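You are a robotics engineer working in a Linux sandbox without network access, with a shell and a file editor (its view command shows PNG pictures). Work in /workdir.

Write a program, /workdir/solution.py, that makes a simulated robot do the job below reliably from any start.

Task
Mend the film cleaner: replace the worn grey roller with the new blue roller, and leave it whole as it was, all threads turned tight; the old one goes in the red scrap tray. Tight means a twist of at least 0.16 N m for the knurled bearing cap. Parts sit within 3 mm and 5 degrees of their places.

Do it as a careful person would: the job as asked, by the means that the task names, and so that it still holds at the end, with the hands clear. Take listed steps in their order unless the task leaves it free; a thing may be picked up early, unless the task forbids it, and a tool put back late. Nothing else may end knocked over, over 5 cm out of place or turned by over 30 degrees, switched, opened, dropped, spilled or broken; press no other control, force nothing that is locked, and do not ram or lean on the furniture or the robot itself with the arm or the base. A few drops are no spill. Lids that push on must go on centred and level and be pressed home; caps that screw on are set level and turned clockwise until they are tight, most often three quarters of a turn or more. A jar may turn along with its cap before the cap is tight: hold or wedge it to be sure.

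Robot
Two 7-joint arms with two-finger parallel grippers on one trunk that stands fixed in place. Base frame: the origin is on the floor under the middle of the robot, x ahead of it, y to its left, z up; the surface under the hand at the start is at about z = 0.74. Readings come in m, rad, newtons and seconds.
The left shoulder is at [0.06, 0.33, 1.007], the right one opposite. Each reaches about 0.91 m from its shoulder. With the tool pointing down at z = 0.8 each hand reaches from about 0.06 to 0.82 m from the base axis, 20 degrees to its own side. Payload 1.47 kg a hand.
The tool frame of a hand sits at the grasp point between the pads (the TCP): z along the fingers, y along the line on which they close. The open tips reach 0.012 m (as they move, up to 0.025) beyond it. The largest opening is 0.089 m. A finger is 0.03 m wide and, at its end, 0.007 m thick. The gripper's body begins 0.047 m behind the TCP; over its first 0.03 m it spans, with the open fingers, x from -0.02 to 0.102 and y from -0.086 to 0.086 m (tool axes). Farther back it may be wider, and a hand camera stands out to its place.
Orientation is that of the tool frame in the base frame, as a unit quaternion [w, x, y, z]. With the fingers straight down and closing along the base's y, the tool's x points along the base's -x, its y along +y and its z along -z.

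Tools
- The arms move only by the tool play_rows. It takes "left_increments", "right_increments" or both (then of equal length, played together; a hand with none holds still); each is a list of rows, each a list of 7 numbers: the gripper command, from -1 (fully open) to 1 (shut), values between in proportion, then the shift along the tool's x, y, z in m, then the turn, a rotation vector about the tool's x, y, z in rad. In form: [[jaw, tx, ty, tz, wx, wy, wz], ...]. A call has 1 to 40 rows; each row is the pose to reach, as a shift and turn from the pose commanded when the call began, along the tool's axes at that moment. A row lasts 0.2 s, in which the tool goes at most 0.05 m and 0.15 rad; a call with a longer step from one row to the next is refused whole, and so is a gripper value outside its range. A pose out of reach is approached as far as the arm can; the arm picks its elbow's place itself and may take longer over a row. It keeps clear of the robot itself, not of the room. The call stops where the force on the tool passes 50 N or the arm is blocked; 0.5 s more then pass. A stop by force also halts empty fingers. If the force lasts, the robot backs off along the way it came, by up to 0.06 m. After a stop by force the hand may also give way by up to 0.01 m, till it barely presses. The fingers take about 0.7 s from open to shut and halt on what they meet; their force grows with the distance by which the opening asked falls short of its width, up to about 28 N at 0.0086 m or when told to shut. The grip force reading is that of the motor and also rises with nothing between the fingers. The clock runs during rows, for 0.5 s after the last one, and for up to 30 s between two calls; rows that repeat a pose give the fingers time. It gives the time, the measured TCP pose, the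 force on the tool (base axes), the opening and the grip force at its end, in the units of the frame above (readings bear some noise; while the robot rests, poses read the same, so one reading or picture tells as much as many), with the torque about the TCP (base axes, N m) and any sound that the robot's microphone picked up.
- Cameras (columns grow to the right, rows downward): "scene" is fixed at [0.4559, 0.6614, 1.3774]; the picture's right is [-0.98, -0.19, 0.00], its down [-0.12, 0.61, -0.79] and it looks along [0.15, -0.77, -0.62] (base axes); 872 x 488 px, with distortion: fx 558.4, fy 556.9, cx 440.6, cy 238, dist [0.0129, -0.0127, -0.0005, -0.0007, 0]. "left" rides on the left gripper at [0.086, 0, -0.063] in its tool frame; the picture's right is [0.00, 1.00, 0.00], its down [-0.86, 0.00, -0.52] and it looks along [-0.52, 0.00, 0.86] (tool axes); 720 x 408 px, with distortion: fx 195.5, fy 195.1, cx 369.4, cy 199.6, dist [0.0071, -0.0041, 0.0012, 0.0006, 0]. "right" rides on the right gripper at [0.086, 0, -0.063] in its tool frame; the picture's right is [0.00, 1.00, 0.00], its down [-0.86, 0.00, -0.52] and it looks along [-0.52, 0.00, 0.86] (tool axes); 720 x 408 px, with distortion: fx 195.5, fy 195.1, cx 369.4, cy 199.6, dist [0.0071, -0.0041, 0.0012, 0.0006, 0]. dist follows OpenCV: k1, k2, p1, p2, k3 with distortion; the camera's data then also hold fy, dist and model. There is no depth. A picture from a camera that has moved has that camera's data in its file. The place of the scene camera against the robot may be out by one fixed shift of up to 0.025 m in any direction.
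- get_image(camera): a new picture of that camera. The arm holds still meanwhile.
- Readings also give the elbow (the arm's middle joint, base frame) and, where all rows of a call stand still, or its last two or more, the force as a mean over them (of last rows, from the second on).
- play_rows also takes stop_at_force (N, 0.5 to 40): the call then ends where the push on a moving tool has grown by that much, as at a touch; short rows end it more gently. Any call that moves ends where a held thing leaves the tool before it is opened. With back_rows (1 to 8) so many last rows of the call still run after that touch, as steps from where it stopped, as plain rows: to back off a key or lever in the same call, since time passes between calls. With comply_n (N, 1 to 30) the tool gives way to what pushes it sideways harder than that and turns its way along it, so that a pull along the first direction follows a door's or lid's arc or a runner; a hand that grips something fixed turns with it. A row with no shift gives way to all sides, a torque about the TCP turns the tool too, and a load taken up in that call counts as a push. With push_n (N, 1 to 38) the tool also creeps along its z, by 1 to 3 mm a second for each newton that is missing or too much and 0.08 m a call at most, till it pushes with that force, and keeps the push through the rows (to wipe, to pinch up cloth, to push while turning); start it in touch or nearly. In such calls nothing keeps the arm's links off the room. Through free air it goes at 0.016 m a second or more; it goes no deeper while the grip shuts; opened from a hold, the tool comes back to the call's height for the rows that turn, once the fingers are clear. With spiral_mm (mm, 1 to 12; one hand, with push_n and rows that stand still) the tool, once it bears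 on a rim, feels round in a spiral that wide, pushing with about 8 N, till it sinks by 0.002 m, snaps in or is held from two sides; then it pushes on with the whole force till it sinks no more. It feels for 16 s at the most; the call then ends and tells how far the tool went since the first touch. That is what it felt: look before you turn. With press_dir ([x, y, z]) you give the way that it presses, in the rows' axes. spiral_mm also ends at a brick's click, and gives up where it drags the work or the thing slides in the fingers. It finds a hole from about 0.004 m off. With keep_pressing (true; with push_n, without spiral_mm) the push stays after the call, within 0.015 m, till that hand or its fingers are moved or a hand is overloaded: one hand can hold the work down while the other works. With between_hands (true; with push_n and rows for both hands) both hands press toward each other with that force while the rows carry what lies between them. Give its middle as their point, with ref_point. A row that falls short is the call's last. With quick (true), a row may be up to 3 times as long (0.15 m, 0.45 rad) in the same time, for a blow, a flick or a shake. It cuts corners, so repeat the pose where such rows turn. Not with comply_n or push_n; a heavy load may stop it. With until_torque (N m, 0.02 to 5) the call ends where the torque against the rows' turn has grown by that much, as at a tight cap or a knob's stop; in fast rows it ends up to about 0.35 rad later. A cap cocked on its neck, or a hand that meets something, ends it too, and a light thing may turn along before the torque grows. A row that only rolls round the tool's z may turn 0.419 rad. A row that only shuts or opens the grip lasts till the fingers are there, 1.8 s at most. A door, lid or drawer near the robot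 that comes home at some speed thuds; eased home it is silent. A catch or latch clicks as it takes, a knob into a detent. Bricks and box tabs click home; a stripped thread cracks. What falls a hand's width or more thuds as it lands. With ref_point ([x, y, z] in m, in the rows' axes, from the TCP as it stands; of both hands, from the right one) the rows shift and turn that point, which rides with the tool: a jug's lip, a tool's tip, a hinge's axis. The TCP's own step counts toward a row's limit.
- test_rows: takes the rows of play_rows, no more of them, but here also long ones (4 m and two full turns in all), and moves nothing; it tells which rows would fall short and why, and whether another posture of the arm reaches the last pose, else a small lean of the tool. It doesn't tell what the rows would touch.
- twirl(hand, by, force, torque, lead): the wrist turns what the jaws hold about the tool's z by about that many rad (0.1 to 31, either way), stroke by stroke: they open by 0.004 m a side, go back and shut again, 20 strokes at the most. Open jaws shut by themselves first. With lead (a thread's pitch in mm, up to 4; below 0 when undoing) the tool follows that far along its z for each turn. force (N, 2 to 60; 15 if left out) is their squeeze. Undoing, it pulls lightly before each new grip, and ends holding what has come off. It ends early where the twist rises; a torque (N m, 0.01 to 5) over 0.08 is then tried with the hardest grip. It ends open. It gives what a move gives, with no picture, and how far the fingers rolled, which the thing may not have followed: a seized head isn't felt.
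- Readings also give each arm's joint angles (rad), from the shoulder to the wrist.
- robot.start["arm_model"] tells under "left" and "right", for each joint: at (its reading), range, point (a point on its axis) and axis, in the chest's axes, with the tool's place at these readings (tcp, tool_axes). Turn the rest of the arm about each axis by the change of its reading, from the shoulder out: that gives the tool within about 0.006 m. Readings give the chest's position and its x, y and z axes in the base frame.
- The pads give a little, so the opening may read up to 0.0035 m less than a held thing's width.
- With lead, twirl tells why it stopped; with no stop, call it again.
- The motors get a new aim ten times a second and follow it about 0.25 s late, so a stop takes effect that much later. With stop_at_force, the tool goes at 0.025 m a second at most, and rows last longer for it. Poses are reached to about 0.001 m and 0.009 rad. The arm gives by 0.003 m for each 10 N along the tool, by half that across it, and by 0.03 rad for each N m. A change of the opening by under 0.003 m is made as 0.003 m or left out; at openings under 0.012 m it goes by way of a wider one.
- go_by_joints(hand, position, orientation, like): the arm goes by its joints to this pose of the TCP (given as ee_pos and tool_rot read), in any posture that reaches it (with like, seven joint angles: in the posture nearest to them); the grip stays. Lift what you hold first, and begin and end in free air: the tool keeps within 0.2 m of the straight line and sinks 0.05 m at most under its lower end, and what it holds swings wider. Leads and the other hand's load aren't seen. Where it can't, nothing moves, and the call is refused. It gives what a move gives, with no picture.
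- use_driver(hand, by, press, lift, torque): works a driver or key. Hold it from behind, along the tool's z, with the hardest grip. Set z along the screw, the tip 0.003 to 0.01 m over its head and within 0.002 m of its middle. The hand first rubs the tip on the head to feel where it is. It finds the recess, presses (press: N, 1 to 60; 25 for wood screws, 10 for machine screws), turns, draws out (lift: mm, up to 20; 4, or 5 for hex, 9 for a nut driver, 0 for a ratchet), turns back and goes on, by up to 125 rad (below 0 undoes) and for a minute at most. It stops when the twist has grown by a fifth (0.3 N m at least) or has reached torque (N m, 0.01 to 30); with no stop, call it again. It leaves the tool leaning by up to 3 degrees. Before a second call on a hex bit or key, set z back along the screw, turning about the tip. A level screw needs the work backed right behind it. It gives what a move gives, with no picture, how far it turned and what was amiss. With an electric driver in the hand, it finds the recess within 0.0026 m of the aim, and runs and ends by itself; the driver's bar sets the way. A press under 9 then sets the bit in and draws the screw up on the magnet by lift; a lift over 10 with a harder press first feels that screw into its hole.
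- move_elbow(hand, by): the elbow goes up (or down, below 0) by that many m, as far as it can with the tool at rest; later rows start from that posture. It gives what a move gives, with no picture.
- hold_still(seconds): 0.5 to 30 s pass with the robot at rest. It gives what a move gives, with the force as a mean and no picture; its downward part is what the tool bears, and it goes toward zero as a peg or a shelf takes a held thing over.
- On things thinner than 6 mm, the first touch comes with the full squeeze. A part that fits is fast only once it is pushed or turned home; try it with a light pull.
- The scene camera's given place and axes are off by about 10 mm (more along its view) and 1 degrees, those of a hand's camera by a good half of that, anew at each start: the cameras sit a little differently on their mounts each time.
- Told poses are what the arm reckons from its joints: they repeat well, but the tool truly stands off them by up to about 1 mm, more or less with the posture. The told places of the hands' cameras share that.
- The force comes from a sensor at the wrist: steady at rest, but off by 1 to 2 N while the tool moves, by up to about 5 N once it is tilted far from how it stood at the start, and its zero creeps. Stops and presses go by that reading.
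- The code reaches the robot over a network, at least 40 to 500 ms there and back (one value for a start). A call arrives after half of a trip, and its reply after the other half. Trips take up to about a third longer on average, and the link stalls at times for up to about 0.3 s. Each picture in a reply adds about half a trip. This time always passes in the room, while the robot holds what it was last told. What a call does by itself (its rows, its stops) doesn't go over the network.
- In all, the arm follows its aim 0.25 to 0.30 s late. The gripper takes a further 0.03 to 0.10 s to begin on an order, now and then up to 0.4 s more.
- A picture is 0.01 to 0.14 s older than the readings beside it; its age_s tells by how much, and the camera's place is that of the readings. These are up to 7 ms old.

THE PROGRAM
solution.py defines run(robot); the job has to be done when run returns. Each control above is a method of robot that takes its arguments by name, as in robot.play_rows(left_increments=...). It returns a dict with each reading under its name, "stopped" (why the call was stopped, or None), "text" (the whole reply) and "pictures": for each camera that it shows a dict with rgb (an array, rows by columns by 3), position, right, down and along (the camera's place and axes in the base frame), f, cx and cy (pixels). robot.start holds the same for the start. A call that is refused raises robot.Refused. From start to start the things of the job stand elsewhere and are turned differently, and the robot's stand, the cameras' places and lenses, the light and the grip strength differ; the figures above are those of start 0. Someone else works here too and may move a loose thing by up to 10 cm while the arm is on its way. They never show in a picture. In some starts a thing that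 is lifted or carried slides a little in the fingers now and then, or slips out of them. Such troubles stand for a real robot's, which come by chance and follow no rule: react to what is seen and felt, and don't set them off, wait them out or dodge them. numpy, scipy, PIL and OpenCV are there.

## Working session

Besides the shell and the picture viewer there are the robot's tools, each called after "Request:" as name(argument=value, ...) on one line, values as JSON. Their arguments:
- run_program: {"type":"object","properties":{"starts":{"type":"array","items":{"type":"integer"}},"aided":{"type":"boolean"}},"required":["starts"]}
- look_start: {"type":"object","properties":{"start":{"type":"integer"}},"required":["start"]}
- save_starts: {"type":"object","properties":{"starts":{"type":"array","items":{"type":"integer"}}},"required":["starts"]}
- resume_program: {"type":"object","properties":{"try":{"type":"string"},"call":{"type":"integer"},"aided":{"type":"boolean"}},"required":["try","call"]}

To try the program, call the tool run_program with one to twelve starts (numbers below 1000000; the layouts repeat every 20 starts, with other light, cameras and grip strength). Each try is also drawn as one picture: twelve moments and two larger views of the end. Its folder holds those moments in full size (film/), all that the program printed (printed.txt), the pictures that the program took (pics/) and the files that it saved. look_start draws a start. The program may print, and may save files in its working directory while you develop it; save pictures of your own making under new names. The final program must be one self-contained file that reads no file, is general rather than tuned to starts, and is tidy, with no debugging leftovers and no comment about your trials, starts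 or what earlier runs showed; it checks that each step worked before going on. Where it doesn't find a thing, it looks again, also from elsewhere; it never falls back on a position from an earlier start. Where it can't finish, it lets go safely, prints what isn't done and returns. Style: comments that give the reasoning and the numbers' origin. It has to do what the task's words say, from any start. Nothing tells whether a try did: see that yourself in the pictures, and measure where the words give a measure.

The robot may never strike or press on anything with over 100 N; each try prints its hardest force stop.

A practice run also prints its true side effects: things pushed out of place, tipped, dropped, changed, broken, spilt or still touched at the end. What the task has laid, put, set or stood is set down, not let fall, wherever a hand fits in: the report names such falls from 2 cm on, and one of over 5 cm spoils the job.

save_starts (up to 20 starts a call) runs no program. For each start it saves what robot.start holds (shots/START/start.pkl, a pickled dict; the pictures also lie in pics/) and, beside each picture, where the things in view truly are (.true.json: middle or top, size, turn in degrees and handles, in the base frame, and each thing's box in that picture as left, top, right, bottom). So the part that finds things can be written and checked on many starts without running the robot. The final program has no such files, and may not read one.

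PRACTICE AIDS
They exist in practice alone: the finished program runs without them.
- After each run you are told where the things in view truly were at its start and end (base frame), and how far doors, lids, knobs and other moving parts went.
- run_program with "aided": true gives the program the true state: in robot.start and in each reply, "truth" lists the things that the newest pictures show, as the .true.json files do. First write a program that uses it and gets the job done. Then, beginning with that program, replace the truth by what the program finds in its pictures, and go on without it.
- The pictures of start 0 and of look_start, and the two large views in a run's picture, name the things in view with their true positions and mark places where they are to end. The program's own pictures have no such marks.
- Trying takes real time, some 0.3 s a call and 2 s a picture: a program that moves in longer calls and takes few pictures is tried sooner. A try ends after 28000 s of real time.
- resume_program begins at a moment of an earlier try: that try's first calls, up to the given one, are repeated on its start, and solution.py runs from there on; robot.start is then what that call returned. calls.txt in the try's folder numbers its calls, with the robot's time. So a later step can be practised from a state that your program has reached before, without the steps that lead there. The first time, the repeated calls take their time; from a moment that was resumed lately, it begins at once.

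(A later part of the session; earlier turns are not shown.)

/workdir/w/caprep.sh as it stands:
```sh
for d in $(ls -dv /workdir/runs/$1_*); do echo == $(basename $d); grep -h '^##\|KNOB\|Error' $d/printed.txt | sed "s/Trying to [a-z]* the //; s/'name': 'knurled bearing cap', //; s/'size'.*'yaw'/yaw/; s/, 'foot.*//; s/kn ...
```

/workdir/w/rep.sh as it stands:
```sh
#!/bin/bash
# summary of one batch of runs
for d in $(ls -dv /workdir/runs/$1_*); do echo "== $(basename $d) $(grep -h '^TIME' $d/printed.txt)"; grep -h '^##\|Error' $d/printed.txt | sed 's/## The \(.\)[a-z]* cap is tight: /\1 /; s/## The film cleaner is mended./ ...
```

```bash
        """Free the fingers, spin them round a standing cap and take it with the TCP at `point`."""
        self.open(max(self.opening, CAP_WIDTH + 0.012))
        start, end = np.r_[point, self.pose[3], 0, 0], self.pose_at(point, roll)
        self.play(np.linspace(start, end, int(np.ceil(abs(end[3] - start[3]) / ROLL_STEP)) + 1))
        self.settle()
        self.grip(CAP_WIDTH)

    def is_wound_up(self):
        """Working close to the shoulder, the upper arm tips back, and the first and third joints
        drift against each other towards their stops; 1.4 rad is about half of the way."""
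        joints = self.read("joint angles")
        return joints[1] < 0 or abs(joints[2]) > 1.4

    def rest(self, z):
        """Clear the work by way of height z, and unwind the arm."""
        if np.linalg.norm(self.pose[:3] - self.home) < 0.01:
            return
        roll = np.clip(self.roll(self.pose, self.pose[3]), ROLL_MIN, ROLL_MAX)
        home = self.pose_at(self.home, roll)
        if self.pose[2] < self.home[2]:
            with suppress(Failed):      # a wound-up arm may fall short; the joints' move mends that
                self.travel(home, z)
        if self.pose[2] < z - 0.002:
            raise Failed(f"the {self.name} hand can't rise from the work")
        elbow_up = np.array([self.side * (roll - home[3]), 0.3, 0, 1.8, 0, 1.1, self.side * (roll - np.pi)])
        self.reply = self.robot.go_by_joints(hand=self.name, position=self.home.tolist(), like=elbow_up.tolist(),
                                             orientation=np.roll(attitude(home).as_quat(), 1).tolist())
        self.pose = self.aim = self.measured()


# ---------------------------------------------------------------- the job

# The TCP over a cap's top and a roller's axis: the pads then cover the knob, or reach well past
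# the roller's widest part, while their tips stay clear of the plate and of the roller's rest.
CAP_GRIP, ROLLER_GRIP = 0.003, 0.011
TIGHT, SNUG = 0.16, 0.26            # the task's least twist, and one just short of the thread's hard stop
TRIES = 4
# Where to look for a thing, ahead and outward of where it is expected: near by first. A picture
# covers about 0.3 m each way.
LOOKOUTS = (0, 0.07), (0, -0.07), (-0.12, 0), (0, 0.2), (0, -0.2), (0.12, 0), (-0.2, -0.35), (-0.2, 0.35)


class Job:
    def __init__(self, robot):
        self.robot = robot
        self.hands = self.left, self.right = Hand(robot, "left"), Hand(robot, "right")
        self.table = 0.74           # as told, until it is felt
        self.studs = {}             # for each hand: the dot of its cap when that is tight,
        self.seen_studs = {}        # the same as it looks from where that hand fits a roller,
        self.caps = {}              # and where that dot was last
        self.rollers = {}           # for each colour: x, y, z and heading, as last known
        self.tray = None

    @property
    def carry_z(self):
        """The TCP's height with a load. The studs and a fitted roller stand 0.049 m high, a cap
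        hangs 0.033 m under the TCP, and 0.011 m are left for a part that slides in the fingers.
        Loads go no higher, so that one that slips out doesn't fall far."""
        return self.table + 0.093

    @property
    def clear_z(self):
        """The TCP's height at which the fingertips pass 0.02 m over everything."""
        return self.table + CAP_TOP + TIP_REACH + 0.02

    def other(self, hand):
        return self.right if hand is self.left else self.left

    def other_cap(self, hand):
        return self.caps.get(self.other(hand), self.studs[self.other(hand)])

    def outward(self, hand):
        """The direction along the roller's axis towards this hand's stud."""
        return level(heading(self.studs[hand] - self.studs[self.other(hand)]))

    def front(self):
        """The direction across the roller's axis towards the robot."""
        return np.cross(UP, self.outward(self.left))

    def seat(self):
        """x, y, z and heading of a roller that lies in the slots."""
        middle = at(sum(self.studs.values()) / 2, self.table + AXLE_HEIGHT)
        return np.r_[middle, heading(self.outward(self.left))]

    # ------------------------------------------------------------ looking for things

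    def survey(self, hand, point):
        """A picture from 0.2 m over a point, or as near to that as the arm moves with ease:
        neither folded up, nor stretched out, nor swung across the chest."""
        out = np.clip(apart(point, hand.shoulder) - 0.04, 0.46, 0.6)
        place = hand.shoulder + out * level(np.clip(heading(point[:3] - hand.shoulder), -1, 1))
        hand.open(JAW_SPAN)
        roll = ROLL_MIN if hand is self.left else ROLL_MAX
        hand.travel(hand.pose_at(at(place, point[2] + 0.2), roll), self.clear_z)
        return hand.look()

    def on_leaflet(self, view, thing):
        """Whether a thing may be only its picture on the leaflet. Those show more than 0.13 m
        behind the cleaner's axis, with white paper round them."""
        behind = self.studs and (self.seat()[:3] - thing[:3]) @ self.front() > 0.13
        return behind and np.mean(view.sample(grid(thing, 0.1, 0.005))[..., 1] > 160) > 0.04

    def seek(self, hand, name, find, around, but=()):
        """Look from one place after another until two lines of sight to a thing meet just over
        the table, which gives its height too. Look-alikes at the places `but` are passed over."""
        sightings = []
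        for ahead, aside in LOOKOUTS:
            place = around[:3] + [ahead, aside * hand.side, 0]
            if apart(place, self.other(hand).pose) < 0.3:       # each hand is 0.12 m in radius
                continue
            view = self.survey(hand, place)
            things = [thing for thing in find(view, place, 0.3) if not self.on_leaflet(view, thing)]
            things.sort(key=lambda thing: apart(thing, around))
            for thing, (eye, earlier) in product(things, sightings):
                point, miss = crossing(view.eye, thing[:3], eye, earlier[:3])
                is_sure = apart(eye, view.eye) > 0.05 and miss < 0.01 and abs(point[2] - around[2]) < 0.05
                if is_sure and nearest(but, point, 0.03) is None:
                    return np.r_[point, thing[3:]]
            sightings += [(view.eye, thing) for thing in things]
        raise Lost(f"the {name} is nowhere to be seen")

    def approach(self, hand, name, find, thing, hover, but=()):
        """Go to the pose `hover(thing)` and return the thing as it is seen from there. It may
        have been moved or have fallen elsewhere; then it is sought anew."""
        for _ in range(TRIES):
            hand.travel(hover(thing), self.clear_z)
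            seen = nearest(find(hand.look(), thing[:3], 0.04), thing, 0.02)
            if seen is not None:
                return seen
            thing = self.seek(hand, name, find, thing, but)
        raise Lost(f"the {name} isn't where it seems to be from above")

    def locate_cleaner(self, hand):
        """Find both studs roughly, beginning in the middle of where both hands reach."""
        middle = at((self.left.shoulder + self.right.shoulder) / 2 + [0.55, 0, 0], self.table + CAP_TOP)
        cleaner = self.seek(hand, "film cleaner", find_cleaners, middle)
        for each in self.hands:
            self.studs[each] = cleaner[:3] + each.side * level(cleaner[3] % np.pi) * CAP_SPACING / 2

    def measure_cap(self, hand):
        """Find this hand's cap exactly, and calibrate its camera on it.

        The camera may sit a centimetre off its told place, while the fits need a millimetre.
        That error turns with the wrist and the dot stays, so views from all round part the two.
        The dot's height, which they can't part from the camera's, is felt with the fingertips."""
        sightings, top, height_doubt = [], self.studs[hand], 0.01

        def sight(pose):
            hand.go(pose)
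            view = hand.look()
            dot = nearest(find_dots(view, top, 0.05), top, 0.05)
            if dot is None:
                self.studs[hand] = self.seek(hand, "cap", find_dots, top, [self.other_cap(hand)])
                raise Failed("the cap's dot isn't in the close picture")
            sightings.append((view.picture, view.project(dot)))
            hand.mount, dot = calibrate(sightings, top, height_doubt)
            return dot

        first, last = (ROLL_MIN, ROLL_MAX)[::hand.side]
        hand.open(JAW_SPAN)
        top = sight(hand.pose_at(top + 0.12 * UP - 0.05 * level(heading(top - hand.shoulder)), first))
        top = sight(hand.pose_at(top + 0.07 * UP, np.pi))
        hand.open(0)
        hand.go(hand.pose_at(top + 0.06 * UP, first))
        if not hand.feel(top[2], TOUCH):
            raise Failed("the fingertips didn't meet the cap")
        top, height_doubt = at(top, hand.pose[2] - TIP_REACH), 0.0001
        hand.mount, top = calibrate(sightings, top, height_doubt)
        hand.rise_to(hand.pose[2] + 0.006)
        hand.open(JAW_SPAN)
        for roll, height in ((first, 0.03), (np.pi, 0.006), (last, 0.006)):
            top = sight(hand.pose_at(top + height * UP, roll))
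        # Last, the dot is put where the end of a held roller's sleeve will show, so that what
        # is left of the camera's error is the same for both, and cancels when the roller is aimed.
        outward = self.outward(hand)
        top = sight(hand.astride(top - 0.07 * outward, heading(-outward), ROLLER_GRIP))
        picture, pixel = sightings[-1]
        self.seen_studs[hand] = View(picture, hand.mount).on_plane(pixel, top[2])
        self.studs[hand] = self.caps[hand] = top
        self.table = top[2] - CAP_TOP
        # The middle two thirds of the worn roller's sleeve serve as a grey card.
        strip = at(top, self.table + AXLE_HEIGHT) - np.outer(np.linspace(0.055, 0.155, 100), outward)
        hand.gain = 120 / np.nanmedian(View(sightings[0][0], hand.mount).sample(strip[None])[0], axis=0)

    def free_spot(self, hand, ahead, radius):
        """A bare bit of table at least that far in front of this hand's stud."""
        spots = [at(self.studs[hand], self.table) + (ahead + more) * self.front() + aside * self.outward(hand)
                 for more in (0, 0.04) for aside in (-0.04, 0, 0.05, -0.1, 0.1)]
        view = self.survey(hand, spots[0])
        for spot in spots:      # over 4 mm, shade changes a colour by a few percent, an edge by far more
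            log = np.log(cv2.GaussianBlur(view.sample(grid(spot, radius, 0.002)), (0, 0), 1) + 10)
            if np.max(np.hypot(*np.gradient(log, axis=(0, 1)))) < 0.06:
                return spot
        raise Failed("there is no bare spot in front of the cleaner")

    # ------------------------------------------------------------ the caps

    def cap_stands(self, hand, rise):
        """Whether the cap between the fingers stands `rise` over its tight place. The camera sees
        the dot 52 degrees from above, so 2 mm of height shift it by 2.6 mm."""
        place = self.studs[hand] + rise * UP
        return nearest(find_dots(hand.look(), place, 0.02), place, 0.0028) is not None

    def straddle_cap(self, hand, top, rolls=(np.pi, 1.5 * np.pi)):
        hand.straddle([hand.pose_at(top + CAP_GRIP * UP, roll) for roll in rolls], self.clear_z)

    def set_cap_down(self, hand, spot, roll, by_z):
        self.caps[hand] = top = spot + CAP_HEIGHT * UP
        hand.travel(hand.pose_at(top + 0.02 * UP, roll), by_z)
        if not hand.feel(top[2] - 0.008, TOUCH):        # any deeper, the fingertips would meet the table
            raise Failed("the cap didn't meet the table")
        hand.open(0.06)

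    def unscrew(self, hand):
        """Turn the cap stroke by stroke until it lifts off its stud; four strokes cover the thread."""
        for stroke in range(8):
            rise = min(ON_THREAD, PITCH * stroke * STROKE / TAU)
            hand.regrip(self.studs[hand] + (CAP_GRIP + rise) * UP, ROLL_MIN)
            before = hand.measured()
            hand.screw(STROKE)
            # The cap pulls the yielding hand onto its axis along the line on which the fingers
            # close; the lines at the two ends of a stroke cross, and so fix that axis.
            ends = np.array([before, hand.measured()])
            lines = level(ends[:, 3] + TAU / 4)[:, :2]
            axis = np.linalg.solve(lines, np.sum(lines * ends[:, :2], axis=1))
            self.studs[hand] = at(axis, self.studs[hand][2])
            if (stroke + 1) * STROKE > TURNS * TAU and not hand.feel(self.carry_z, RUB):
                return
        raise Failed("the cap doesn't come off its stud")

    def look_down_on_cap(self, hand, near):
        """A view from straight over a toppled cap, the middle of its top, and its knob's side."""
        beside = near - CAMERA_OFFSET * level(heading(near - hand.shoulder))
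        hand.travel(hand.pose_at(beside + 0.13 * UP, np.pi), self.clear_z)
        view = hand.look()
        neck = nearest(find_toppled_caps(view, near, 0.05), near, 0.03)
        if neck is None:
            raise Failed("no toppled cap lies under the camera")
        knob = knob_side(view, neck)
        return view, neck if knob is None else neck + 0.009 * level(knob), knob     # half the knob's height

    def stand_cap_up(self, hand):
        """Take a toppled cap to a spot with room for the leaning hand, and turn it upright."""
        spot = self.free_spot(hand, 0.22, 0.06)
        brass = [*self.studs.values(), self.other_cap(hand)]
        cap = self.seek(hand, "cap", find_toppled_caps, at(self.caps[hand], self.table + CAP_HEIGHT), brass)
        view, cap, knob = self.look_down_on_cap(hand, at(cap, max(cap[2] + 0.003, self.table + CAP_HEIGHT)))
        # It may have rolled up against something, so it is first taken wherever the fingers fit in.
        facings = (knob or 0) + np.radians([0, 90, 25, 115, -25, 65])
        facings = sorted(facings, key=partial(finger_room, view, cap), reverse=True)
        self.straddle_cap(hand, cap, [hand.either_roll(cap, facing) for facing in facings[:3]])
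        hand.grip(CAP_HEIGHT, CAP_WIDTH)
        self.set_cap_down(hand, spot, np.pi, self.carry_z)
        # The hand will lean over towards its own side, so a lying cap's neck has to point that way.
        roll = np.pi - 1.4 * hand.side
        view, cap, knob = self.look_down_on_cap(hand, self.caps[hand])
        self.straddle_cap(hand, cap, [roll if knob is None else hand.either_roll(cap, knob)])
        hand.grip(CAP_WIDTH)
        faces_knob = knob is not None and np.cos(hand.pose[3] - knob) > 0
        self.set_cap_down(hand, spot, (roll + np.pi * faces_knob) % TAU, hand.pose[2] + 0.015)
        upright = hand.pose_at(spot + CAP_HEIGHT * UP, roll)
        hand.go(upright)
        for _ in range(2 if knob is None else 1):
            self.tip_cap(hand, spot)
        hand.go(upright)

    def tip_cap(self, hand, spot):
        """Give the cap between the open fingers a quarter turn about the line on which they close."""
        def leaning(angle, lift=0.0):
            """The pose with the cap's middle, 0.016 m over the table, as far beyond the TCP."""
            pose = np.r_[hand.pose[:4], angle * level(hand.pose[3] + TAU / 4)[:2]]
            pose[:3] = spot + (0.016 + lift) * UP - 0.016 * attitude(pose).apply(UP)
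            return pose

        # At the first lean the camera, at the last the gripper's body, is still 0.025 m over the table.
        first, last, lift = -0.47, 1.1, 0.012
        hand.go(leaning(first))
        hand.grip(CAP_WIDTH)
        hand.go(leaning(first, lift))
        hand.go(leaning(last, lift))
        hand.feel(hand.pose[2] - lift - 0.008, TOUCH)
        hand.open(CAP_WIDTH + 0.011)

    def pick_cap(self, hand):
        """Take this hand's cap, from its stud or from wherever it stands, and lift it."""
        def find():
            return self.approach(hand, "cap", find_dots, self.caps[hand],
                                 lambda dot: hand.pose_at(dot + 0.037 * UP, np.pi), [self.other_cap(hand)])

        try:
            cap = self.caps[hand] = find()
        except Lost:                # its dot shows only while it stands upright
            self.stand_cap_up(hand)
            cap = self.caps[hand] = find()
        if apart(cap, self.studs[hand]) < 0.015:
            self.straddle_cap(hand, self.studs[hand])
            self.unscrew(hand)
        else:                       # two grips crosswise push it onto the tool's axis
            self.straddle_cap(hand, cap)
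            hand.grip(CAP_WIDTH)
            hand.open(0.06)
            hand.regrip(at(cap, hand.measured()[2]), 1.5 * np.pi)
            hand.rise_to(max(self.carry_z, hand.pose[2] + 0.02))

    def remove_cap(self, hand):
        spot = self.free_spot(hand, 0.13, 0.036)        # the cleaner's plate reaches 0.08 m to the front
        self.pick_cap(hand)
        self.set_cap_down(hand, spot, hand.roll(hand.pose, hand.pose[3]), self.carry_z)
        top = self.caps[hand]
        hand.rise_to(top[2] + 0.035)
        if nearest(find_dots(hand.look(), top, 0.02), top, 0.01) is None:
            raise Failed("the cap doesn't stand where it was set down")

    def start_cap(self, hand):
        """Lower the held cap onto the start of its thread, feeling round if it lands on the
        stud's rim, which is 5 mm higher."""
        stud = self.studs[hand]
        hand.travel(hand.pose_at(at(stud, self.carry_z), ROLL_MAX), hand.pose[2])
        self.caps[hand] = stud
        if not hand.feel(stud[2], TOUCH):
            raise Failed("the cap didn't meet its stud")
        if not self.cap_stands(hand, ON_THREAD):
            hand.play([hand.aim] * 2, push_n=5, spiral_mm=4)
            if not self.cap_stands(hand, ON_THREAD):
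                raise Failed("the cap doesn't sink onto its thread")

    def run_cap_down(self, hand):
        """Turn the cap to the end of its thread. A twist that rises sooner means it is cocked."""
        turned = 0.0
        for _ in range(6):
            rise = max(0, ON_THREAD - PITCH * turned / TAU)
            hand.regrip(self.studs[hand] + (CAP_GRIP + rise) * UP, ROLL_MAX)
            # The thread takes only under a light push: 1.2 mm of the arm's give make 4 N.
            hand.pose = start = raised(hand.pose, hand.pose[2] - 0.0012)
            # A stop takes effect late, so the stroke that may end the thread goes slowly.
            step = ROLL_STEP if turned + STROKE < TURNS * TAU - 1 else 0.13
            stopped = hand.screw(-STROKE, step, until_torque=0.75 * TIGHT)
            turned += start[3] - hand.pose[3]
            if stopped:
                break
        if not stopped or turned < (TURNS - 0.5) * TAU:
            raise Failed(f"the cap {'binds' if stopped else 'still spins'} after {turned / TAU:.1f} turns")

    def refit_cap(self, hand):
        self.pick_cap(hand)
        self.start_cap(hand)
        self.run_cap_down(hand)
        hand.regrip(self.studs[hand] + CAP_GRIP * UP, np.pi + 0.5)
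        twists = []
        for _ in range(22):         # in small steps: the twist builds up over the last half radian
            hand.screw(-0.04)
            twists.append(hand.read("torque")[2])
            if twists[-1] >= SNUG:
                break
        hand.open(0.06)
        twist = max(twists) - hand.read("torque")[2]        # the open hand reads the sensor's zero
        if twist < 1.25 * TIGHT or not self.cap_stands(hand, 0):        # a margin for its noise
            raise Failed(f"the cap isn't home at a twist of {twist:.2f} N m")
        print(f"The {hand.name} cap is tight at {twist:.2f} N m.")

    # ------------------------------------------------------------ the rollers

    def pick_roller(self, hand, colour):
        """Take a roller, wherever it lies, and lift it. Returns how far its middle lies from the
        fingers the way the camera faces, which is 0 unless something was in their way there."""
        def grip_pose(roller, shift=0.0):
            """Of the two ways round, that which is less of a turn from the way over the slots."""
            wanted = hand.roll(self.seat(), heading(-self.outward(hand)))
            facing = min(roller[3], roller[3] + np.pi, key=lambda way: abs(hand.roll(roller, way) - wanted))
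            middle = at(roller, max(roller[2], self.table + ROLLER_RADIUS))
            return hand.astride(middle + shift * level(facing), facing, ROLLER_GRIP)

        name, find = f"{colour} roller", partial(find_bars, colour)
        if colour not in self.rollers:      # the search for the spare begins beside the cleaner
            beside = at(self.studs[hand] + 0.12 * self.outward(hand), self.table + 1.5 * ROLLER_RADIUS)
            self.rollers[colour] = self.seek(hand, name, find, beside)
        hand.open(0.07)
        roller = self.approach(hand, name, find, self.rollers[colour],
                               lambda roller: raised(grip_pose(roller), roller[2] + 0.08))
        doubt = 0.008                       # of a height found from afar; too deep a grip does no harm
        if apart(roller, self.seat()) < 0.02 and askew(roller[3], self.seat()[3]) < 0.06:
            roller, doubt = self.seat(), 0
        self.rollers[colour] = roller
        hand.go(raised(grip_pose(roller), roller[2] + 0.05))
        if colour == "blue":
            roller, doubt = measure_blue_roller(hand.look(), roller), 0
            if roller is None or apart(roller, self.rollers[colour]) > 0.02:
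                raise Failed("the blue roller is no longer under the hand")
        hand.straddle([grip_pose(roller, shift) for shift in (0, 0.025, -0.025)], self.clear_z, doubt)
        hand.grip(2 * ROLLER_RADIUS)
        # It hangs 5 mm less deep than a cap, and its weight of 2.4 N counts as a push.
        if hand.feel(max(self.carry_z - 0.005, hand.pose[2] + 0.02), 2 * RUB):
            raise Failed(f"the {name} is caught on something")
        return (roller[:3] - hand.pose[:3]) @ level(hand.pose[3])

    def carry_roller(self, hand, pose):
        """Go there along a lane 0.045 m in front of the studs: a roller that slipped out over
        a stud would bounce off it, and might roll out of reach."""
        for corner in (hand.pose, pose):
            to_lane = 0.045 - (corner[:3] - self.seat()[:3]) @ self.front()
            if to_lane > 0:
                hand.go(corner + np.r_[to_lane * self.front(), np.zeros(3)])
        hand.go(pose)

    def scrap_grey_roller(self, hand):
        find = partial(find_bars, "red")
        rim_z, lying_z = self.table + TRAY_HEIGHT, self.table + TRAY_FLOOR + ROLLER_RADIUS
        beside = at(self.studs[hand] + 0.15 * self.outward(hand), rim_z)
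        self.tray = raised(self.seek(hand, "red tray", find, beside if self.tray is None else self.tray), rim_z)
        self.rollers.setdefault("grey", self.seat())
        off_middle = self.pick_roller(hand, "grey")
        z = hand.pose[2] - ROLLER_GRIP
        # The tray may have been moved meanwhile. A roller held across it leaves both its ends in view.
        for _ in range(TRIES):
            across = self.tray[3] + TAU / 4
            across += np.pi * round((hand.pose[3] - across) / np.pi)
            self.carry_roller(hand, hand.astride(at(self.tray, z), across, ROLLER_GRIP))
            self.rollers["grey"] = raised(self.tray, lying_z)
            seen = nearest(find(hand.look(), self.tray[:3], 0.15), self.tray, 0.15)
            if seen is None:
                raise Failed("the tray is no longer under the hand")
            moved, self.tray = apart(seen, self.tray) > 0.01, seen
            if not moved:
                break
        along = min(self.tray[3], self.tray[3] + np.pi, key=lambda way: abs(hand.roll(self.tray, way) - np.pi))
        over = at(self.tray, rim_z + ROLLER_RADIUS + 0.008) - off_middle * level(along)
        hand.travel(hand.astride(over, along, ROLLER_GRIP), hand.pose[2])
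        if not hand.feel(lying_z, RUB):
            raise Failed("the grey roller didn't meet the tray's floor")
        hand.open(0.046)            # no wider, for the fingers to stay clear of the tray's walls
        hand.rise_to(self.clear_z)
        view = self.survey(hand, at(self.tray, lying_z))
        tray = nearest(find(view, self.tray[:3], 0.15), self.tray, 0.15)
        if tray is None or nearest(find_bars("grey", view, at(tray, lying_z), 0.05), tray, 0.04) is None:
            raise Failed("the grey roller isn't seen in the tray")

    def lower_into_slots(self, hand, home):
        """Lower the held roller towards the hand's pose `home`; True if it gets there."""
        hand.go(raised(home, home[2] + 0.028))      # the collars are then just over the studs
        hand.feel(home[2] - 0.006, RUB)
        # An early touch may be only the axle rubbing in a slot, which a light push overcomes, or
        # its landing on a slot's edge, from where the hand feels its way in.
        for how in ({"keep_pressing": True}, {"spiral_mm": 4}, {"keep_pressing": True}):
            if hand.pose[2] > home[2] + 0.003:
                hand.play([hand.aim] * 9, push_n=RUB, **how)
        return hand.pose[2] < home[2] + 0.004       # on a collar it would lie 6 to 8 mm too high

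    def fit_blue_roller(self, hand):
        """Lay the new roller in the slots. Its round axle centres itself across them, but its
        collars have only 1.5 mm of play along them, so it is aimed by its own picture."""
        off_middle = self.pick_roller(hand, "blue")
        outward = self.outward(hand)
        side = np.cross(outward, UP)
        seat = at(self.seen_studs[hand] - outward * CAP_SPACING / 2, self.table + AXLE_HEIGHT)
        above = at(seat, hand.pose[2] - ROLLER_GRIP)
        self.carry_roller(hand, hand.astride(above + off_middle * outward, heading(-outward), ROLLER_GRIP))
        self.rollers["blue"] = self.seat()
        z, nudge = hand.pose[2], np.zeros(3)
        for _ in range(2 * TRIES):
            roller = measure_blue_roller(hand.look(), np.r_[above, heading(outward)])
            if roller is None:
                raise Failed("the blue roller isn't seen in the fingers")
            if abs(roller[4]) > 0.04:       # it has tipped in the fingers, by more than the picture errs
                hand.go(hand.pose - np.r_[np.zeros(4), roller[4] * side[:2]])
            elif self.lower_into_slots(hand, hand.pose + np.r_[seat + nudge - roller[:3], np.zeros(3)]):
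                break
            else:                           # a collar bears, at the end that it lies too far towards
                nudge -= 0.0015 * np.sign(hand.read("torque") @ side) * outward
                hand.rise_to(z)
        else:
            raise Failed("the blue roller doesn't sink into the slots")
        hand.open(LOOSE)
        hand.rise_to(z)
        roller = measure_blue_roller(hand.look(), np.r_[seat, heading(outward)])
        # The task allows 3 mm, and the picture errs by 1 mm.
        if roller is None or apart(roller, seat) > 0.004 or roller[2] > seat[2] + 0.004:
            raise Failed("the blue roller isn't seen lying in the slots")

    # ------------------------------------------------------------ the course of the work

    def let_go(self, hand):
        """Set down whatever the hand holds, where it is, and withdraw."""
        with suppress(Failed, self.robot.Refused):
            if hand.holding:
                hand.feel(self.table + TIP_REACH, RUB)
        with suppress(Failed, self.robot.Refused):
            hand.open(max(hand.opening, LOOSE))
        with suppress(Failed, self.robot.Refused):
            hand.rest(self.clear_z)

    def attempt(self, what, step, hand):
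        """Do a step with the other hand out of the way, anew if it fails; True once it has worked."""
        for _ in range(TRIES):
            try:
                self.other(hand).rest(self.clear_z)
                if hand.is_wound_up():
                    hand.rest(self.clear_z)
                step(hand)
                return True
            except (Failed, self.robot.Refused, ValueError) as trouble:     # the last: an unusable picture
                print(f"Trying to {what}: {trouble}.")
                self.let_go(hand)
        return False

    def run(self):
        steps = [("find the film cleaner", self.locate_cleaner, self.left),
                 ("measure the left cap", self.measure_cap, self.left),
                 ("take the left cap off", self.remove_cap, self.left),
                 ("measure the right cap", self.measure_cap, self.right),
                 ("take the right cap off", self.remove_cap, self.right),
                 ("lay the grey roller in the tray", self.scrap_grey_roller, self.right),
                 ("fit the blue roller", self.fit_blue_roller, self.left),
                 ("screw the left cap tight", self.refit_cap, self.left),
                 ("screw the right cap tight", self.refit_cap, self.right)]
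        while steps and self.attempt(*steps[0]):
            steps.pop(0)
        for hand in self.hands:
            self.let_go(hand)
        if steps:
            print("Not done: " + "; ".join(what for what, _, _ in steps) + ".")
        else:
            print("The film cleaner is mended.")


def run(robot):
    Job(robot).run()
EOF
awk 'length>116{print FILENAME": "FNR": "length}' sol.py; wc -l sol.py; python - <<'E'
import ast,re
s=open('sol.py').read(); t=ast.parse(s)
names=[n.name for n in ast.walk(t) if isinstance(n,(ast.FunctionDef,ast.ClassDef))]+re.findall(r'\b[A-Z][A-Z_]{2,}\b',s)
print([n for n in set(names) if len(re.findall(r'\b'+n+r'\b',s))<2])
import pickle,glob
st=pickle.load(open(glob.glob('../shots/*/start.pkl')[0],'rb')); print(st['arm_model']['left']['range'])
E
cat > inj1.py <<'E'
_P = 'remove_cap.set_cap_down.travel.go'; _G = 'scrap_grey_roller.carry_roller.go'; _B = 'fit_blue_roller.carry_roller.go'; _S = 'start_cap.travel.go'; _L = 'refit_cap.pick_cap.rise_to.go'
FAULTS = {0: [('l', _L, 1), ('r', _P, 0.3)],
 4: [('l', _P, 0.5), ('r', _S, 0.5)],
 8: [('r', _L, 1), ('l', _S, 0.8)],
 9: [('l', _L, 0.7), ('r', _P, 0.8)],
 10: [('l', _P, 0.2), ('r', _L, 0.7)],
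 11: [('l', _S, 0.4), ('r', _S, 1)],
 12: [('l', _P, 1), ('r', _S, 0.2)],
 16: [('l', _S, 0.6), ('r', _P, 0.6)],
 17: [('l', _S, 1), ('r', _S, 0.75)],
 1: [('r', 'remove_cap.pick_cap.unscrew.feel', 1), ('l', _L, 1)],
 2: [('l', 'remove_cap.pick_cap.unscrew.feel', 1), ('r', _L, 1)],
 3: [('l', _P, 0.35), ('r', _S, 0.6)]}
E
./mk.sh inj0.py inj1.py; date
```

```text
1010 sol.py
['INTER_LINEAR']
[[-3.05433, 3.05433], [-2.02458, 2.05949], [-3.05433, 3.05433], [-0.05236, 3.15905], [-3.05433, 3.05433], [-1.65806, 3.10669], [-3.05433, 3.05433]]
built
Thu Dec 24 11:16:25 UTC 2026
```

Request:
run_program(starts=[60,61,62,63,64,68,69,70,71,72,76,77], aided=true)

```text
start 60: the program ran to its end; ended at 853 s after 440 calls; force stops 0; side effects: none; picture: runs/017_start60/film.png
truly, at the start (base frame, m): new blue roller middle [0.609, 0.217, 0.764], turned -33.0 degrees; knurled bearing cap middle [0.58, 0.09, 0.794], turned -90.0 degrees; knurled bearing cap middle [0.58, -0.12, 0.794], turned -90.0 degrees; worn grey roller middle [0.58, -0.015, 0.773], turned -90.0 degrees; red scrap tray top [0.61, -0.27, 0.744], turned 180.0 degrees; roller rest middle [0.609, 0.218, 0.753], turned -33.0 degrees; red scrap tray middle [0.61, -0.27, 0.754], turned 180.0 degrees
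truly, at the end (base frame, m): new blue roller middle [0.58, -0.015, 0.773], turned 90.0 degrees; knurled bearing cap middle [0.492, 0.028, 0.757], turned 129.0 degrees; knurled bearing cap middle [0.45, -0.17, 0.755], turned -2.0 degrees; worn grey roller middle [0.61, -0.276, 0.76], turned 0.0 degrees; red scrap tray top [0.61, -0.272, 0.744], turned -179.0 degrees; red scrap tray middle [0.61, -0.272, 0.754], turned -179.0 degrees; roller rest middle [0.609, 0.218, 0.753], turned -33.0 degrees

start 61: the program ran to its end; ended at 636 s after 317 calls; force stops 0; side effects: none; picture: runs/017_start61/film.png
truly, at the start (base frame, m): new blue roller middle [0.618, 0.289, 0.764], turned 24.0 degrees; knurled bearing cap middle [0.58, 0.14, 0.794], turned -90.0 degrees; knurled bearing cap middle [0.58, -0.07, 0.794], turned -90.0 degrees; worn grey roller middle [0.58, 0.035, 0.773], turned -90.0 degrees; red scrap tray top [0.61, -0.22, 0.744], turned 180.0 degrees; red scrap tray middle [0.61, -0.22, 0.754], turned 180.0 degrees
truly, at the end (base frame, m): new blue roller middle [0.58, 0.035, 0.773], turned 90.0 degrees; knurled bearing cap middle [0.58, 0.14, 0.794], turned 16.0 degrees; knurled bearing cap middle [0.58, -0.07, 0.794], turned -70.0 degrees; worn grey roller middle [0.611, -0.222, 0.76], turned 0.0 degrees; red scrap tray top [0.611, -0.22, 0.744], turned 180.0 degrees; roller rest middle [0.618, 0.29, 0.753], turned 24.0 degrees; red scrap tray middle [0.611, -0.22, 0.754], turned 180.0 degrees

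start 62: the program ran to its end; ended at 824 s after 377 calls; force stops 0; side effects: none; picture: runs/017_start62/film.png
truly, at the start (base frame, m): new blue roller middle [0.675, 0.31, 0.764], turned 9.0 degrees; knurled bearing cap middle [0.68, 0.19, 0.794], turned -90.0 degrees; knurled bearing cap middle [0.68, -0.02, 0.794], turned -90.0 degrees; worn grey roller middle [0.68, 0.085, 0.773], turned -90.0 degrees; red scrap tray top [0.71, -0.17, 0.744], turned 180.0 degrees; red scrap tray middle [0.71, -0.17, 0.754], turned 180.0 degrees; roller rest middle [0.674, 0.311, 0.753], turned 9.0 degrees
truly, at the end (base frame, m): new blue roller middle [0.68, 0.084, 0.773], turned 90.0 degrees; knurled bearing cap middle [0.68, 0.19, 0.794], turned -63.0 degrees; knurled bearing cap middle [0.68, -0.02, 0.794], turned 147.0 degrees; worn grey roller middle [0.712, -0.174, 0.76], turned 0.0 degrees; red scrap tray top [0.71, -0.17, 0.744], turned 180.0 degrees; roller rest middle [0.675, 0.311, 0.753], turned 9.0 degrees; red scrap tray middle [0.71, -0.17, 0.754], turned 180.0 degrees

start 63: the program ran to its end; ended at 773 s after 418 calls; force stops 0; side effects: none; picture: runs/017_start63/film.png
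truly, at the start (base frame, m): new blue roller middle [0.612, 0.27, 0.764], turned -24.0 degrees; knurled bearing cap middle [0.68, 0.14, 0.794], turned -90.0 degrees; knurled bearing cap middle [0.68, -0.07, 0.794], turned -90.0 degrees; worn grey roller middle [0.68, 0.035, 0.773], turned -90.0 degrees; red scrap tray top [0.71, -0.22, 0.744], turned 180.0 degrees; roller rest middle [0.613, 0.271, 0.753], turned -24.0 degrees
truly, at the end (base frame, m): new blue roller middle [0.68, 0.035, 0.773], turned 90.0 degrees; knurled bearing cap middle [0.68, 0.14, 0.794], turned -117.0 degrees; knurled bearing cap middle [0.68, -0.07, 0.794], turned -94.0 degrees; worn grey roller middle [0.709, -0.226, 0.76], turned 0.0 degrees; red scrap tray top [0.711, -0.22, 0.744], turned -180.0 degrees; roller rest middle [0.613, 0.271, 0.753], turned -24.0 degrees; red scrap tray middle [0.711, -0.22, 0.754], turned -180.0 degrees

start 64: the program ran to its end; ended at 888 s after 448 calls; force stops 0; side effects: none; picture: runs/017_start64/film.png
truly, at the start (base frame, m): new blue roller middle [0.591, 0.295, 0.764], turned 12.0 degrees; knurled bearing cap middle [0.68, 0.14, 0.794], turned -90.0 degrees; knurled bearing cap middle [0.68, -0.07, 0.794], turned -90.0 degrees; worn grey roller middle [0.68, 0.035, 0.773], turned -90.0 degrees; red scrap tray top [0.71, -0.22, 0.744], turned 180.0 degrees; red scrap tray middle [0.71, -0.22, 0.754], turned 180.0 degrees; roller rest middle [0.59, 0.296, 0.753], turned 12.0 degrees
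truly, at the end (base frame, m): new blue roller middle [0.68, 0.035, 0.773], turned 90.0 degrees; knurled bearing cap middle [0.68, 0.14, 0.794], turned -124.0 degrees; knurled bearing cap middle [0.68, -0.07, 0.794], turned 82.0 degrees; worn grey roller middle [0.712, -0.223, 0.76], turned 0.0 degrees; red scrap tray top [0.711, -0.22, 0.744], turned 180.0 degrees; roller rest middle [0.588, 0.302, 0.753], turned 9.0 degrees; red scrap tray middle [0.711, -0.22, 0.754], turned 180.0 degrees

start 68: the program ran to its end; ended at 789 s after 349 calls; force stops 0; side effects: none; picture: runs/017_start68/film.png
truly, at the start (base frame, m): new blue roller middle [0.614, 0.26, 0.764], turned 22.0 degrees; knurled bearing cap middle [0.58, 0.09, 0.794], turned -90.0 degrees; knurled bearing cap middle [0.58, -0.12, 0.794], turned -90.0 degrees; worn grey roller middle [0.58, -0.015, 0.773], turned -90.0 degrees; red scrap tray top [0.61, -0.27, 0.744], turned 180.0 degrees; red scrap tray middle [0.61, -0.27, 0.754], turned 180.0 degrees; roller rest middle [0.614, 0.261, 0.753], turned 22.0 degrees
truly, at the end (base frame, m): new blue roller middle [0.58, -0.015, 0.773], turned 90.0 degrees; knurled bearing cap middle [0.58, 0.09, 0.794], turned -151.0 degrees; knurled bearing cap middle [0.58, -0.12, 0.794], turned 6.0 degrees; worn grey roller middle [0.611, -0.274, 0.76], turned 0.0 degrees; red scrap tray top [0.611, -0.27, 0.744], turned 180.0 degrees; red scrap tray middle [0.611, -0.27, 0.754], turned 180.0 degrees; roller rest middle [0.614, 0.26, 0.753], turned 22.0 degrees

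start 69: the program ran to its end; ended at 711 s after 366 calls; force stops 0; side effects: none; picture: runs/017_start69/film.png
truly, at the start (base frame, m): new blue roller middle [0.555, 0.146, 0.764], turned -1.0 degrees; knurled bearing cap middle [0.58, 0.04, 0.794], turned -90.0 degrees; knurled bearing cap middle [0.58, -0.17, 0.794], turned -90.0 degrees; worn grey roller middle [0.58, -0.065, 0.773], turned -90.0 degrees; red scrap tray top [0.61, -0.32, 0.744], turned 180.0 degrees; roller rest middle [0.555, 0.147, 0.753], turned -1.0 degrees; red scrap tray middle [0.61, -0.32, 0.754], turned 180.0 degrees
truly, at the end (base frame, m): new blue roller middle [0.58, -0.065, 0.773], turned 90.0 degrees; knurled bearing cap middle [0.58, 0.04, 0.794], turned 9.0 degrees; knurled bearing cap middle [0.58, -0.17, 0.794], turned 155.0 degrees; worn grey roller middle [0.611, -0.321, 0.76], turned 0.0 degrees; red scrap tray top [0.611, -0.32, 0.744], turned 180.0 degrees; red scrap tray middle [0.611, -0.32, 0.754], turned 180.0 degrees; roller rest middle [0.555, 0.147, 0.753], turned -1.0 degrees; thick gold punch middle [0.655, 0.881, 0.764], turned -90.0 degrees

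start 70: the program ran to its end; ended at 625 s after 345 calls; force stops 0; side effects: none; picture: runs/017_start70/film.png
truly, at the start (base frame, m): new blue roller middle [0.506, 0.213, 0.764], turned 18.0 degrees; knurled bearing cap middle [0.58, 0.09, 0.794], turned -90.0 degrees; knurled bearing cap middle [0.58, -0.12, 0.794], turned -90.0 degrees; worn grey roller middle [0.58, -0.015, 0.773], turned -90.0 degrees; red scrap tray top [0.61, -0.27, 0.744], turned 180.0 degrees; roller rest middle [0.506, 0.215, 0.753], turned 18.0 degrees; red scrap tray middle [0.61, -0.27, 0.754], turned 180.0 degrees; leaflet middle [0.777, 0.031, 0.873], turned -92.0 degrees
truly, at the end (base frame, m): new blue roller middle [0.58, -0.016, 0.773], turned 90.0 degrees; knurled bearing cap middle [0.58, 0.09, 0.794], turned -165.0 degrees; knurled bearing cap middle [0.58, -0.12, 0.794], turned 6.0 degrees; worn grey roller middle [0.611, -0.274, 0.76], turned 0.0 degrees; red scrap tray top [0.61, -0.27, 0.744], turned 180.0 degrees; red scrap tray middle [0.61, -0.27, 0.754], turned 180.0 degrees; roller rest middle [0.507, 0.215, 0.753], turned 18.0 degrees

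start 71: the program ran to its end; ended at 994 s after 418 calls; force stops 0; side effects: none; picture: runs/017_start71/film.png
truly, at the start (base frame, m): new blue roller middle [0.643, 0.278, 0.764], turned -32.0 degrees; knurled bearing cap middle [0.58, 0.14, 0.794], turned -90.0 degrees; knurled bearing cap middle [0.58, -0.07, 0.794], turned -90.0 degrees; worn grey roller middle [0.58, 0.035, 0.773], turned -90.0 degrees; red scrap tray top [0.61, -0.22, 0.744], turned 180.0 degrees; red scrap tray middle [0.61, -0.22, 0.754], turned 180.0 degrees; roller rest middle [0.643, 0.279, 0.753], turned -32.0 degrees
truly, at the end (base frame, m): new blue roller middle [0.58, 0.035, 0.773], turned 90.0 degrees; knurled bearing cap middle [0.58, 0.14, 0.794], turned 84.0 degrees; knurled bearing cap middle [0.58, -0.07, 0.794], turned -70.0 degrees; worn grey roller middle [0.611, -0.224, 0.76], turned 0.0 degrees; red scrap tray top [0.61, -0.22, 0.744], turned 180.0 degrees; roller rest middle [0.642, 0.278, 0.753], turned -32.0 degrees; red scrap tray middle [0.61, -0.22, 0.754], turned 180.0 degrees

start 72: the program ran to its end; ended at 542 s after 301 calls; force stops 0; side effects: none; picture: runs/017_start72/film.png
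truly, at the start (base frame, m): new blue roller middle [0.514, 0.394, 0.764], turned -7.0 degrees; knurled bearing cap middle [0.63, 0.24, 0.794], turned -90.0 degrees; knurled bearing cap middle [0.63, 0.03, 0.794], turned -90.0 degrees; worn grey roller middle [0.63, 0.135, 0.773], turned -90.0 degrees; red scrap tray top [0.66, -0.12, 0.744], turned 180.0 degrees; red scrap tray middle [0.66, -0.12, 0.754], turned 180.0 degrees; roller rest middle [0.514, 0.396, 0.753], turned -7.0 degrees
truly, at the end (base frame, m): new blue roller middle [0.63, 0.135, 0.773], turned 90.0 degrees; knurled bearing cap middle [0.63, 0.24, 0.794], turned 11.0 degrees; knurled bearing cap middle [0.63, 0.03, 0.794], turned 22.0 degrees; worn grey roller middle [0.659, -0.126, 0.76], turned 0.0 degrees; red scrap tray top [0.661, -0.12, 0.744], turned -180.0 degrees; roller rest middle [0.514, 0.396, 0.753], turned -7.0 degrees; leaflet middle [0.859, 0.202, 0.873], turned -106.0 degrees; red scrap tray middle [0.661, -0.12, 0.754], turned -180.0 degrees

start 76: the program ran to its end; ended at 762 s after 406 calls; force stops 0; side effects: none; picture: runs/017_start76/film.png
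truly, at the start (base frame, m): new blue roller middle [0.618, 0.389, 0.764], turned -33.0 degrees; knurled bearing cap middle [0.58, 0.24, 0.794], turned -90.0 degrees; knurled bearing cap middle [0.58, 0.03, 0.794], turned -90.0 degrees; worn grey roller middle [0.58, 0.135, 0.773], turned -90.0 degrees; red scrap tray top [0.61, -0.12, 0.744], turned 180.0 degrees; red scrap tray middle [0.61, -0.12, 0.754], turned 180.0 degrees
truly, at the end (base frame, m): new blue roller middle [0.58, 0.134, 0.773], turned -90.0 degrees; knurled bearing cap middle [0.58, 0.24, 0.794], turned -80.0 degrees; worn grey roller middle [0.611, -0.122, 0.76], turned 0.0 degrees; red scrap tray top [0.61, -0.12, 0.744], turned 180.0 degrees; roller rest middle [0.619, 0.39, 0.753], turned -33.0 degrees; leaflet middle [0.889, 0.253, 0.873], turned -83.0 degrees; red scrap tray middle [0.61, -0.12, 0.754], turned 180.0 degrees

start 77: the program ran to its end; ended at 794 s after 380 calls; force stops 0; side effects: none; picture: runs/017_start77/film.png
truly, at the start (base frame, m): new blue roller middle [0.573, 0.23, 0.764], turned -30.0 degrees; knurled bearing cap middle [0.63, 0.09, 0.794], turned -90.0 degrees; knurled bearing cap middle [0.63, -0.12, 0.794], turned -90.0 degrees; worn grey roller middle [0.63, -0.015, 0.773], turned -90.0 degrees; red scrap tray top [0.66, -0.27, 0.744], turned 180.0 degrees; roller rest middle [0.574, 0.231, 0.753], turned -30.0 degrees; red scrap tray middle [0.66, -0.27, 0.754], turned 180.0 degrees
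truly, at the end (base frame, m): new blue roller middle [0.63, -0.016, 0.773], turned 90.0 degrees; knurled bearing cap middle [0.63, 0.09, 0.794], turned -73.0 degrees; knurled bearing cap middle [0.63, -0.12, 0.794], turned -36.0 degrees; worn grey roller middle [0.66, -0.271, 0.76], turned 0.0 degrees; red scrap tray top [0.661, -0.27, 0.744], turned 180.0 degrees; red scrap tray middle [0.661, -0.27, 0.754], turned 180.0 degrees; roller rest middle [0.574, 0.232, 0.753], turned -30.0 degrees
```

```bash
cd /workdir/w; sed -i 's/cap is tight: /cap is tight at /' rep.sh caprep.sh; bash caprep.sh 017
```

```text
== 017_start60
INJECT r  0.3|SLIP|K: [0.582, -0.189, 0.755], yaw: -106.0, 'tilt': 180|K: [0.36, -0.081, 0.755], yaw: 24.0, 'tilt': 180|right cap off: the fingers shut to 0.0000 m, not to 0.035 m.|K: [0.415, -0.069, 0.755], yaw: 23.0, 'tilt': 180|    KNOB None []|INJECT l refit_cap.pick_cap.rise_to.go 1|SLIP|K: [0.492, 0.028, 0.757], yaw: 129.0, 'tilt': 90|left cap tight: the fingers land on something beside the part.|K: [0.492, 0.028, 0.757], yaw: 129.0, 'tilt': 90|left cap tight: the fingers land on something beside the part.|K: [0.492, 0.028, 0.757], yaw: 129.0, 'tilt': 90|left cap tight: the fingers land on something beside the part.|Not done: screw the left cap tight; screw the right cap tight.|
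== 017_start61
INJECT r remove_cap.pick_cap.unscrew.feel 1|SLIP|INJECT l refit_cap.pick_cap.rise_to.go 1|SLIP|l 0.27|r 0.27|OK|
== 017_start62
INJECT l remove_cap.pick_cap.unscrew.feel 1|SLIP|l 0.28|INJECT r refit_cap.pick_cap.rise_to.go 1|SLIP|K: [0.474, -0.014, 0.755], yaw: -87.0, 'tilt': 180|    KNOB None []|r 0.25|OK|
== 017_start63
INJECT l  0.35|SLIP|K: [0.524, 0.186, 0.755], yaw: 176.0, 'tilt': 180|K: [0.462, 0.095, 0.755], yaw: 146.0, 'tilt': 180|l 0.28|INJECT r start_cap.travel.go 0.6|SLIP|K: [0.569, -0.091, 0.758], yaw: -88.0, 'tilt': 90|K: [0.459, -0.026, 0.758], yaw: -53.0, 'tilt': 90|r 0.27|OK|
== 017_start64
INJECT l  0.5|SLIP|K: [0.568, 0.15, 0.755], yaw: 163.0, 'tilt': 180|SLIP|l 0.26|INJECT r start_cap.travel.go 0.5|SLIP|K: [0.574, -0.091, 0.755], yaw: -66.0, 'tilt': 180|K: [0.461, -0.03, 0.755], yaw: -29.0, 'tilt': 180|right cap tight: the fingers shut to 0.0000 m, not to 0.035 m.|K: [0.511, -0.038, 0.755], yaw: -29.0, 'tilt': 180|K: [0.46, -0.121, 0.755], yaw: -1.0, 'tilt': 180|r 0.28|OK|
== 017_start68
INJECT l start_cap.travel.go 0.8|SLIP|K: [0.42, 0.081, 0.755], yaw: -158.0, 'tilt': 180|K: [0.36, -0.009, 0.755], yaw: 153.0, 'tilt': 180|l 0.25|INJECT r refit_cap.pick_cap.rise_to.go 1|SLIP|r 0.28|OK|
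== 017_start69
INJECT r  0.8|SLIP|K: [0.443, -0.063, 0.758], yaw: 132.0, 'tilt': 90|K: [0.361, -0.132, 0.758], yaw: 123.0, 'tilt': 90|INJECT l refit_cap.pick_cap.rise_to.go 0.7|SLIP|l 0.25|r 0.28|OK|
== 017_start70
INJECT l  0.2|SLIP|K: [0.483, 0.076, 0.758], yaw: -105.0, 'tilt': 90|K: [0.363, 0.071, 0.758], yaw: -132.0, 'tilt': 90|l 0.28|INJECT r refit_cap.pick_cap.rise_to.go 0.7|SLIP|r 0.26|OK|
== 017_start71
INJECT l start_cap.travel.go 0.4|SLIP|K: [0.484, 0.087, 0.755], yaw: -167.0, 'tilt': 180|K: [0.361, 0.1, 0.755], yaw: 155.0, 'tilt': 180|left cap tight: the fingers shut to 0.0000 m, not to 0.035 m.|K: [0.304, 0.116, 0.755], yaw: 157.0, 'tilt': 180|K: [0.359, 0.241, 0.755], yaw: -38.0, 'tilt': 180|l 0.27|INJECT r start_cap.travel.go 1|SLIP|r 0.23|OK|
== 017_start72
INJECT l  1|SLIP|l 0.28|INJECT r start_cap.travel.go 0.2|SLIP|r 0.27|OK|
== 017_start76
INJECT r  0.6|SLIP|K: [0.448, 0.208, 0.755], yaw: -94.0, 'tilt': 90|K: [0.375, 0.089, 0.758], yaw: -127.0, 'tilt': 90|INJECT l start_cap.travel.go 0.6|SLIP|K: [0.527, 0.388, 0.755], yaw: 26.0, 'tilt': 180|    KNOB None []|l 0.28|r 0.27|OK|
== 017_start77
INJECT l start_cap.travel.go 1|SLIP|l 0.27|INJECT r start_cap.travel.go 0.75|SLIP|K: [0.586, -0.171, 0.755], yaw: 2.0, 'tilt': 180|K: [0.41, -0.08, 0.755], yaw: 152.0, 'tilt': 180|r 0.25|OK|
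```

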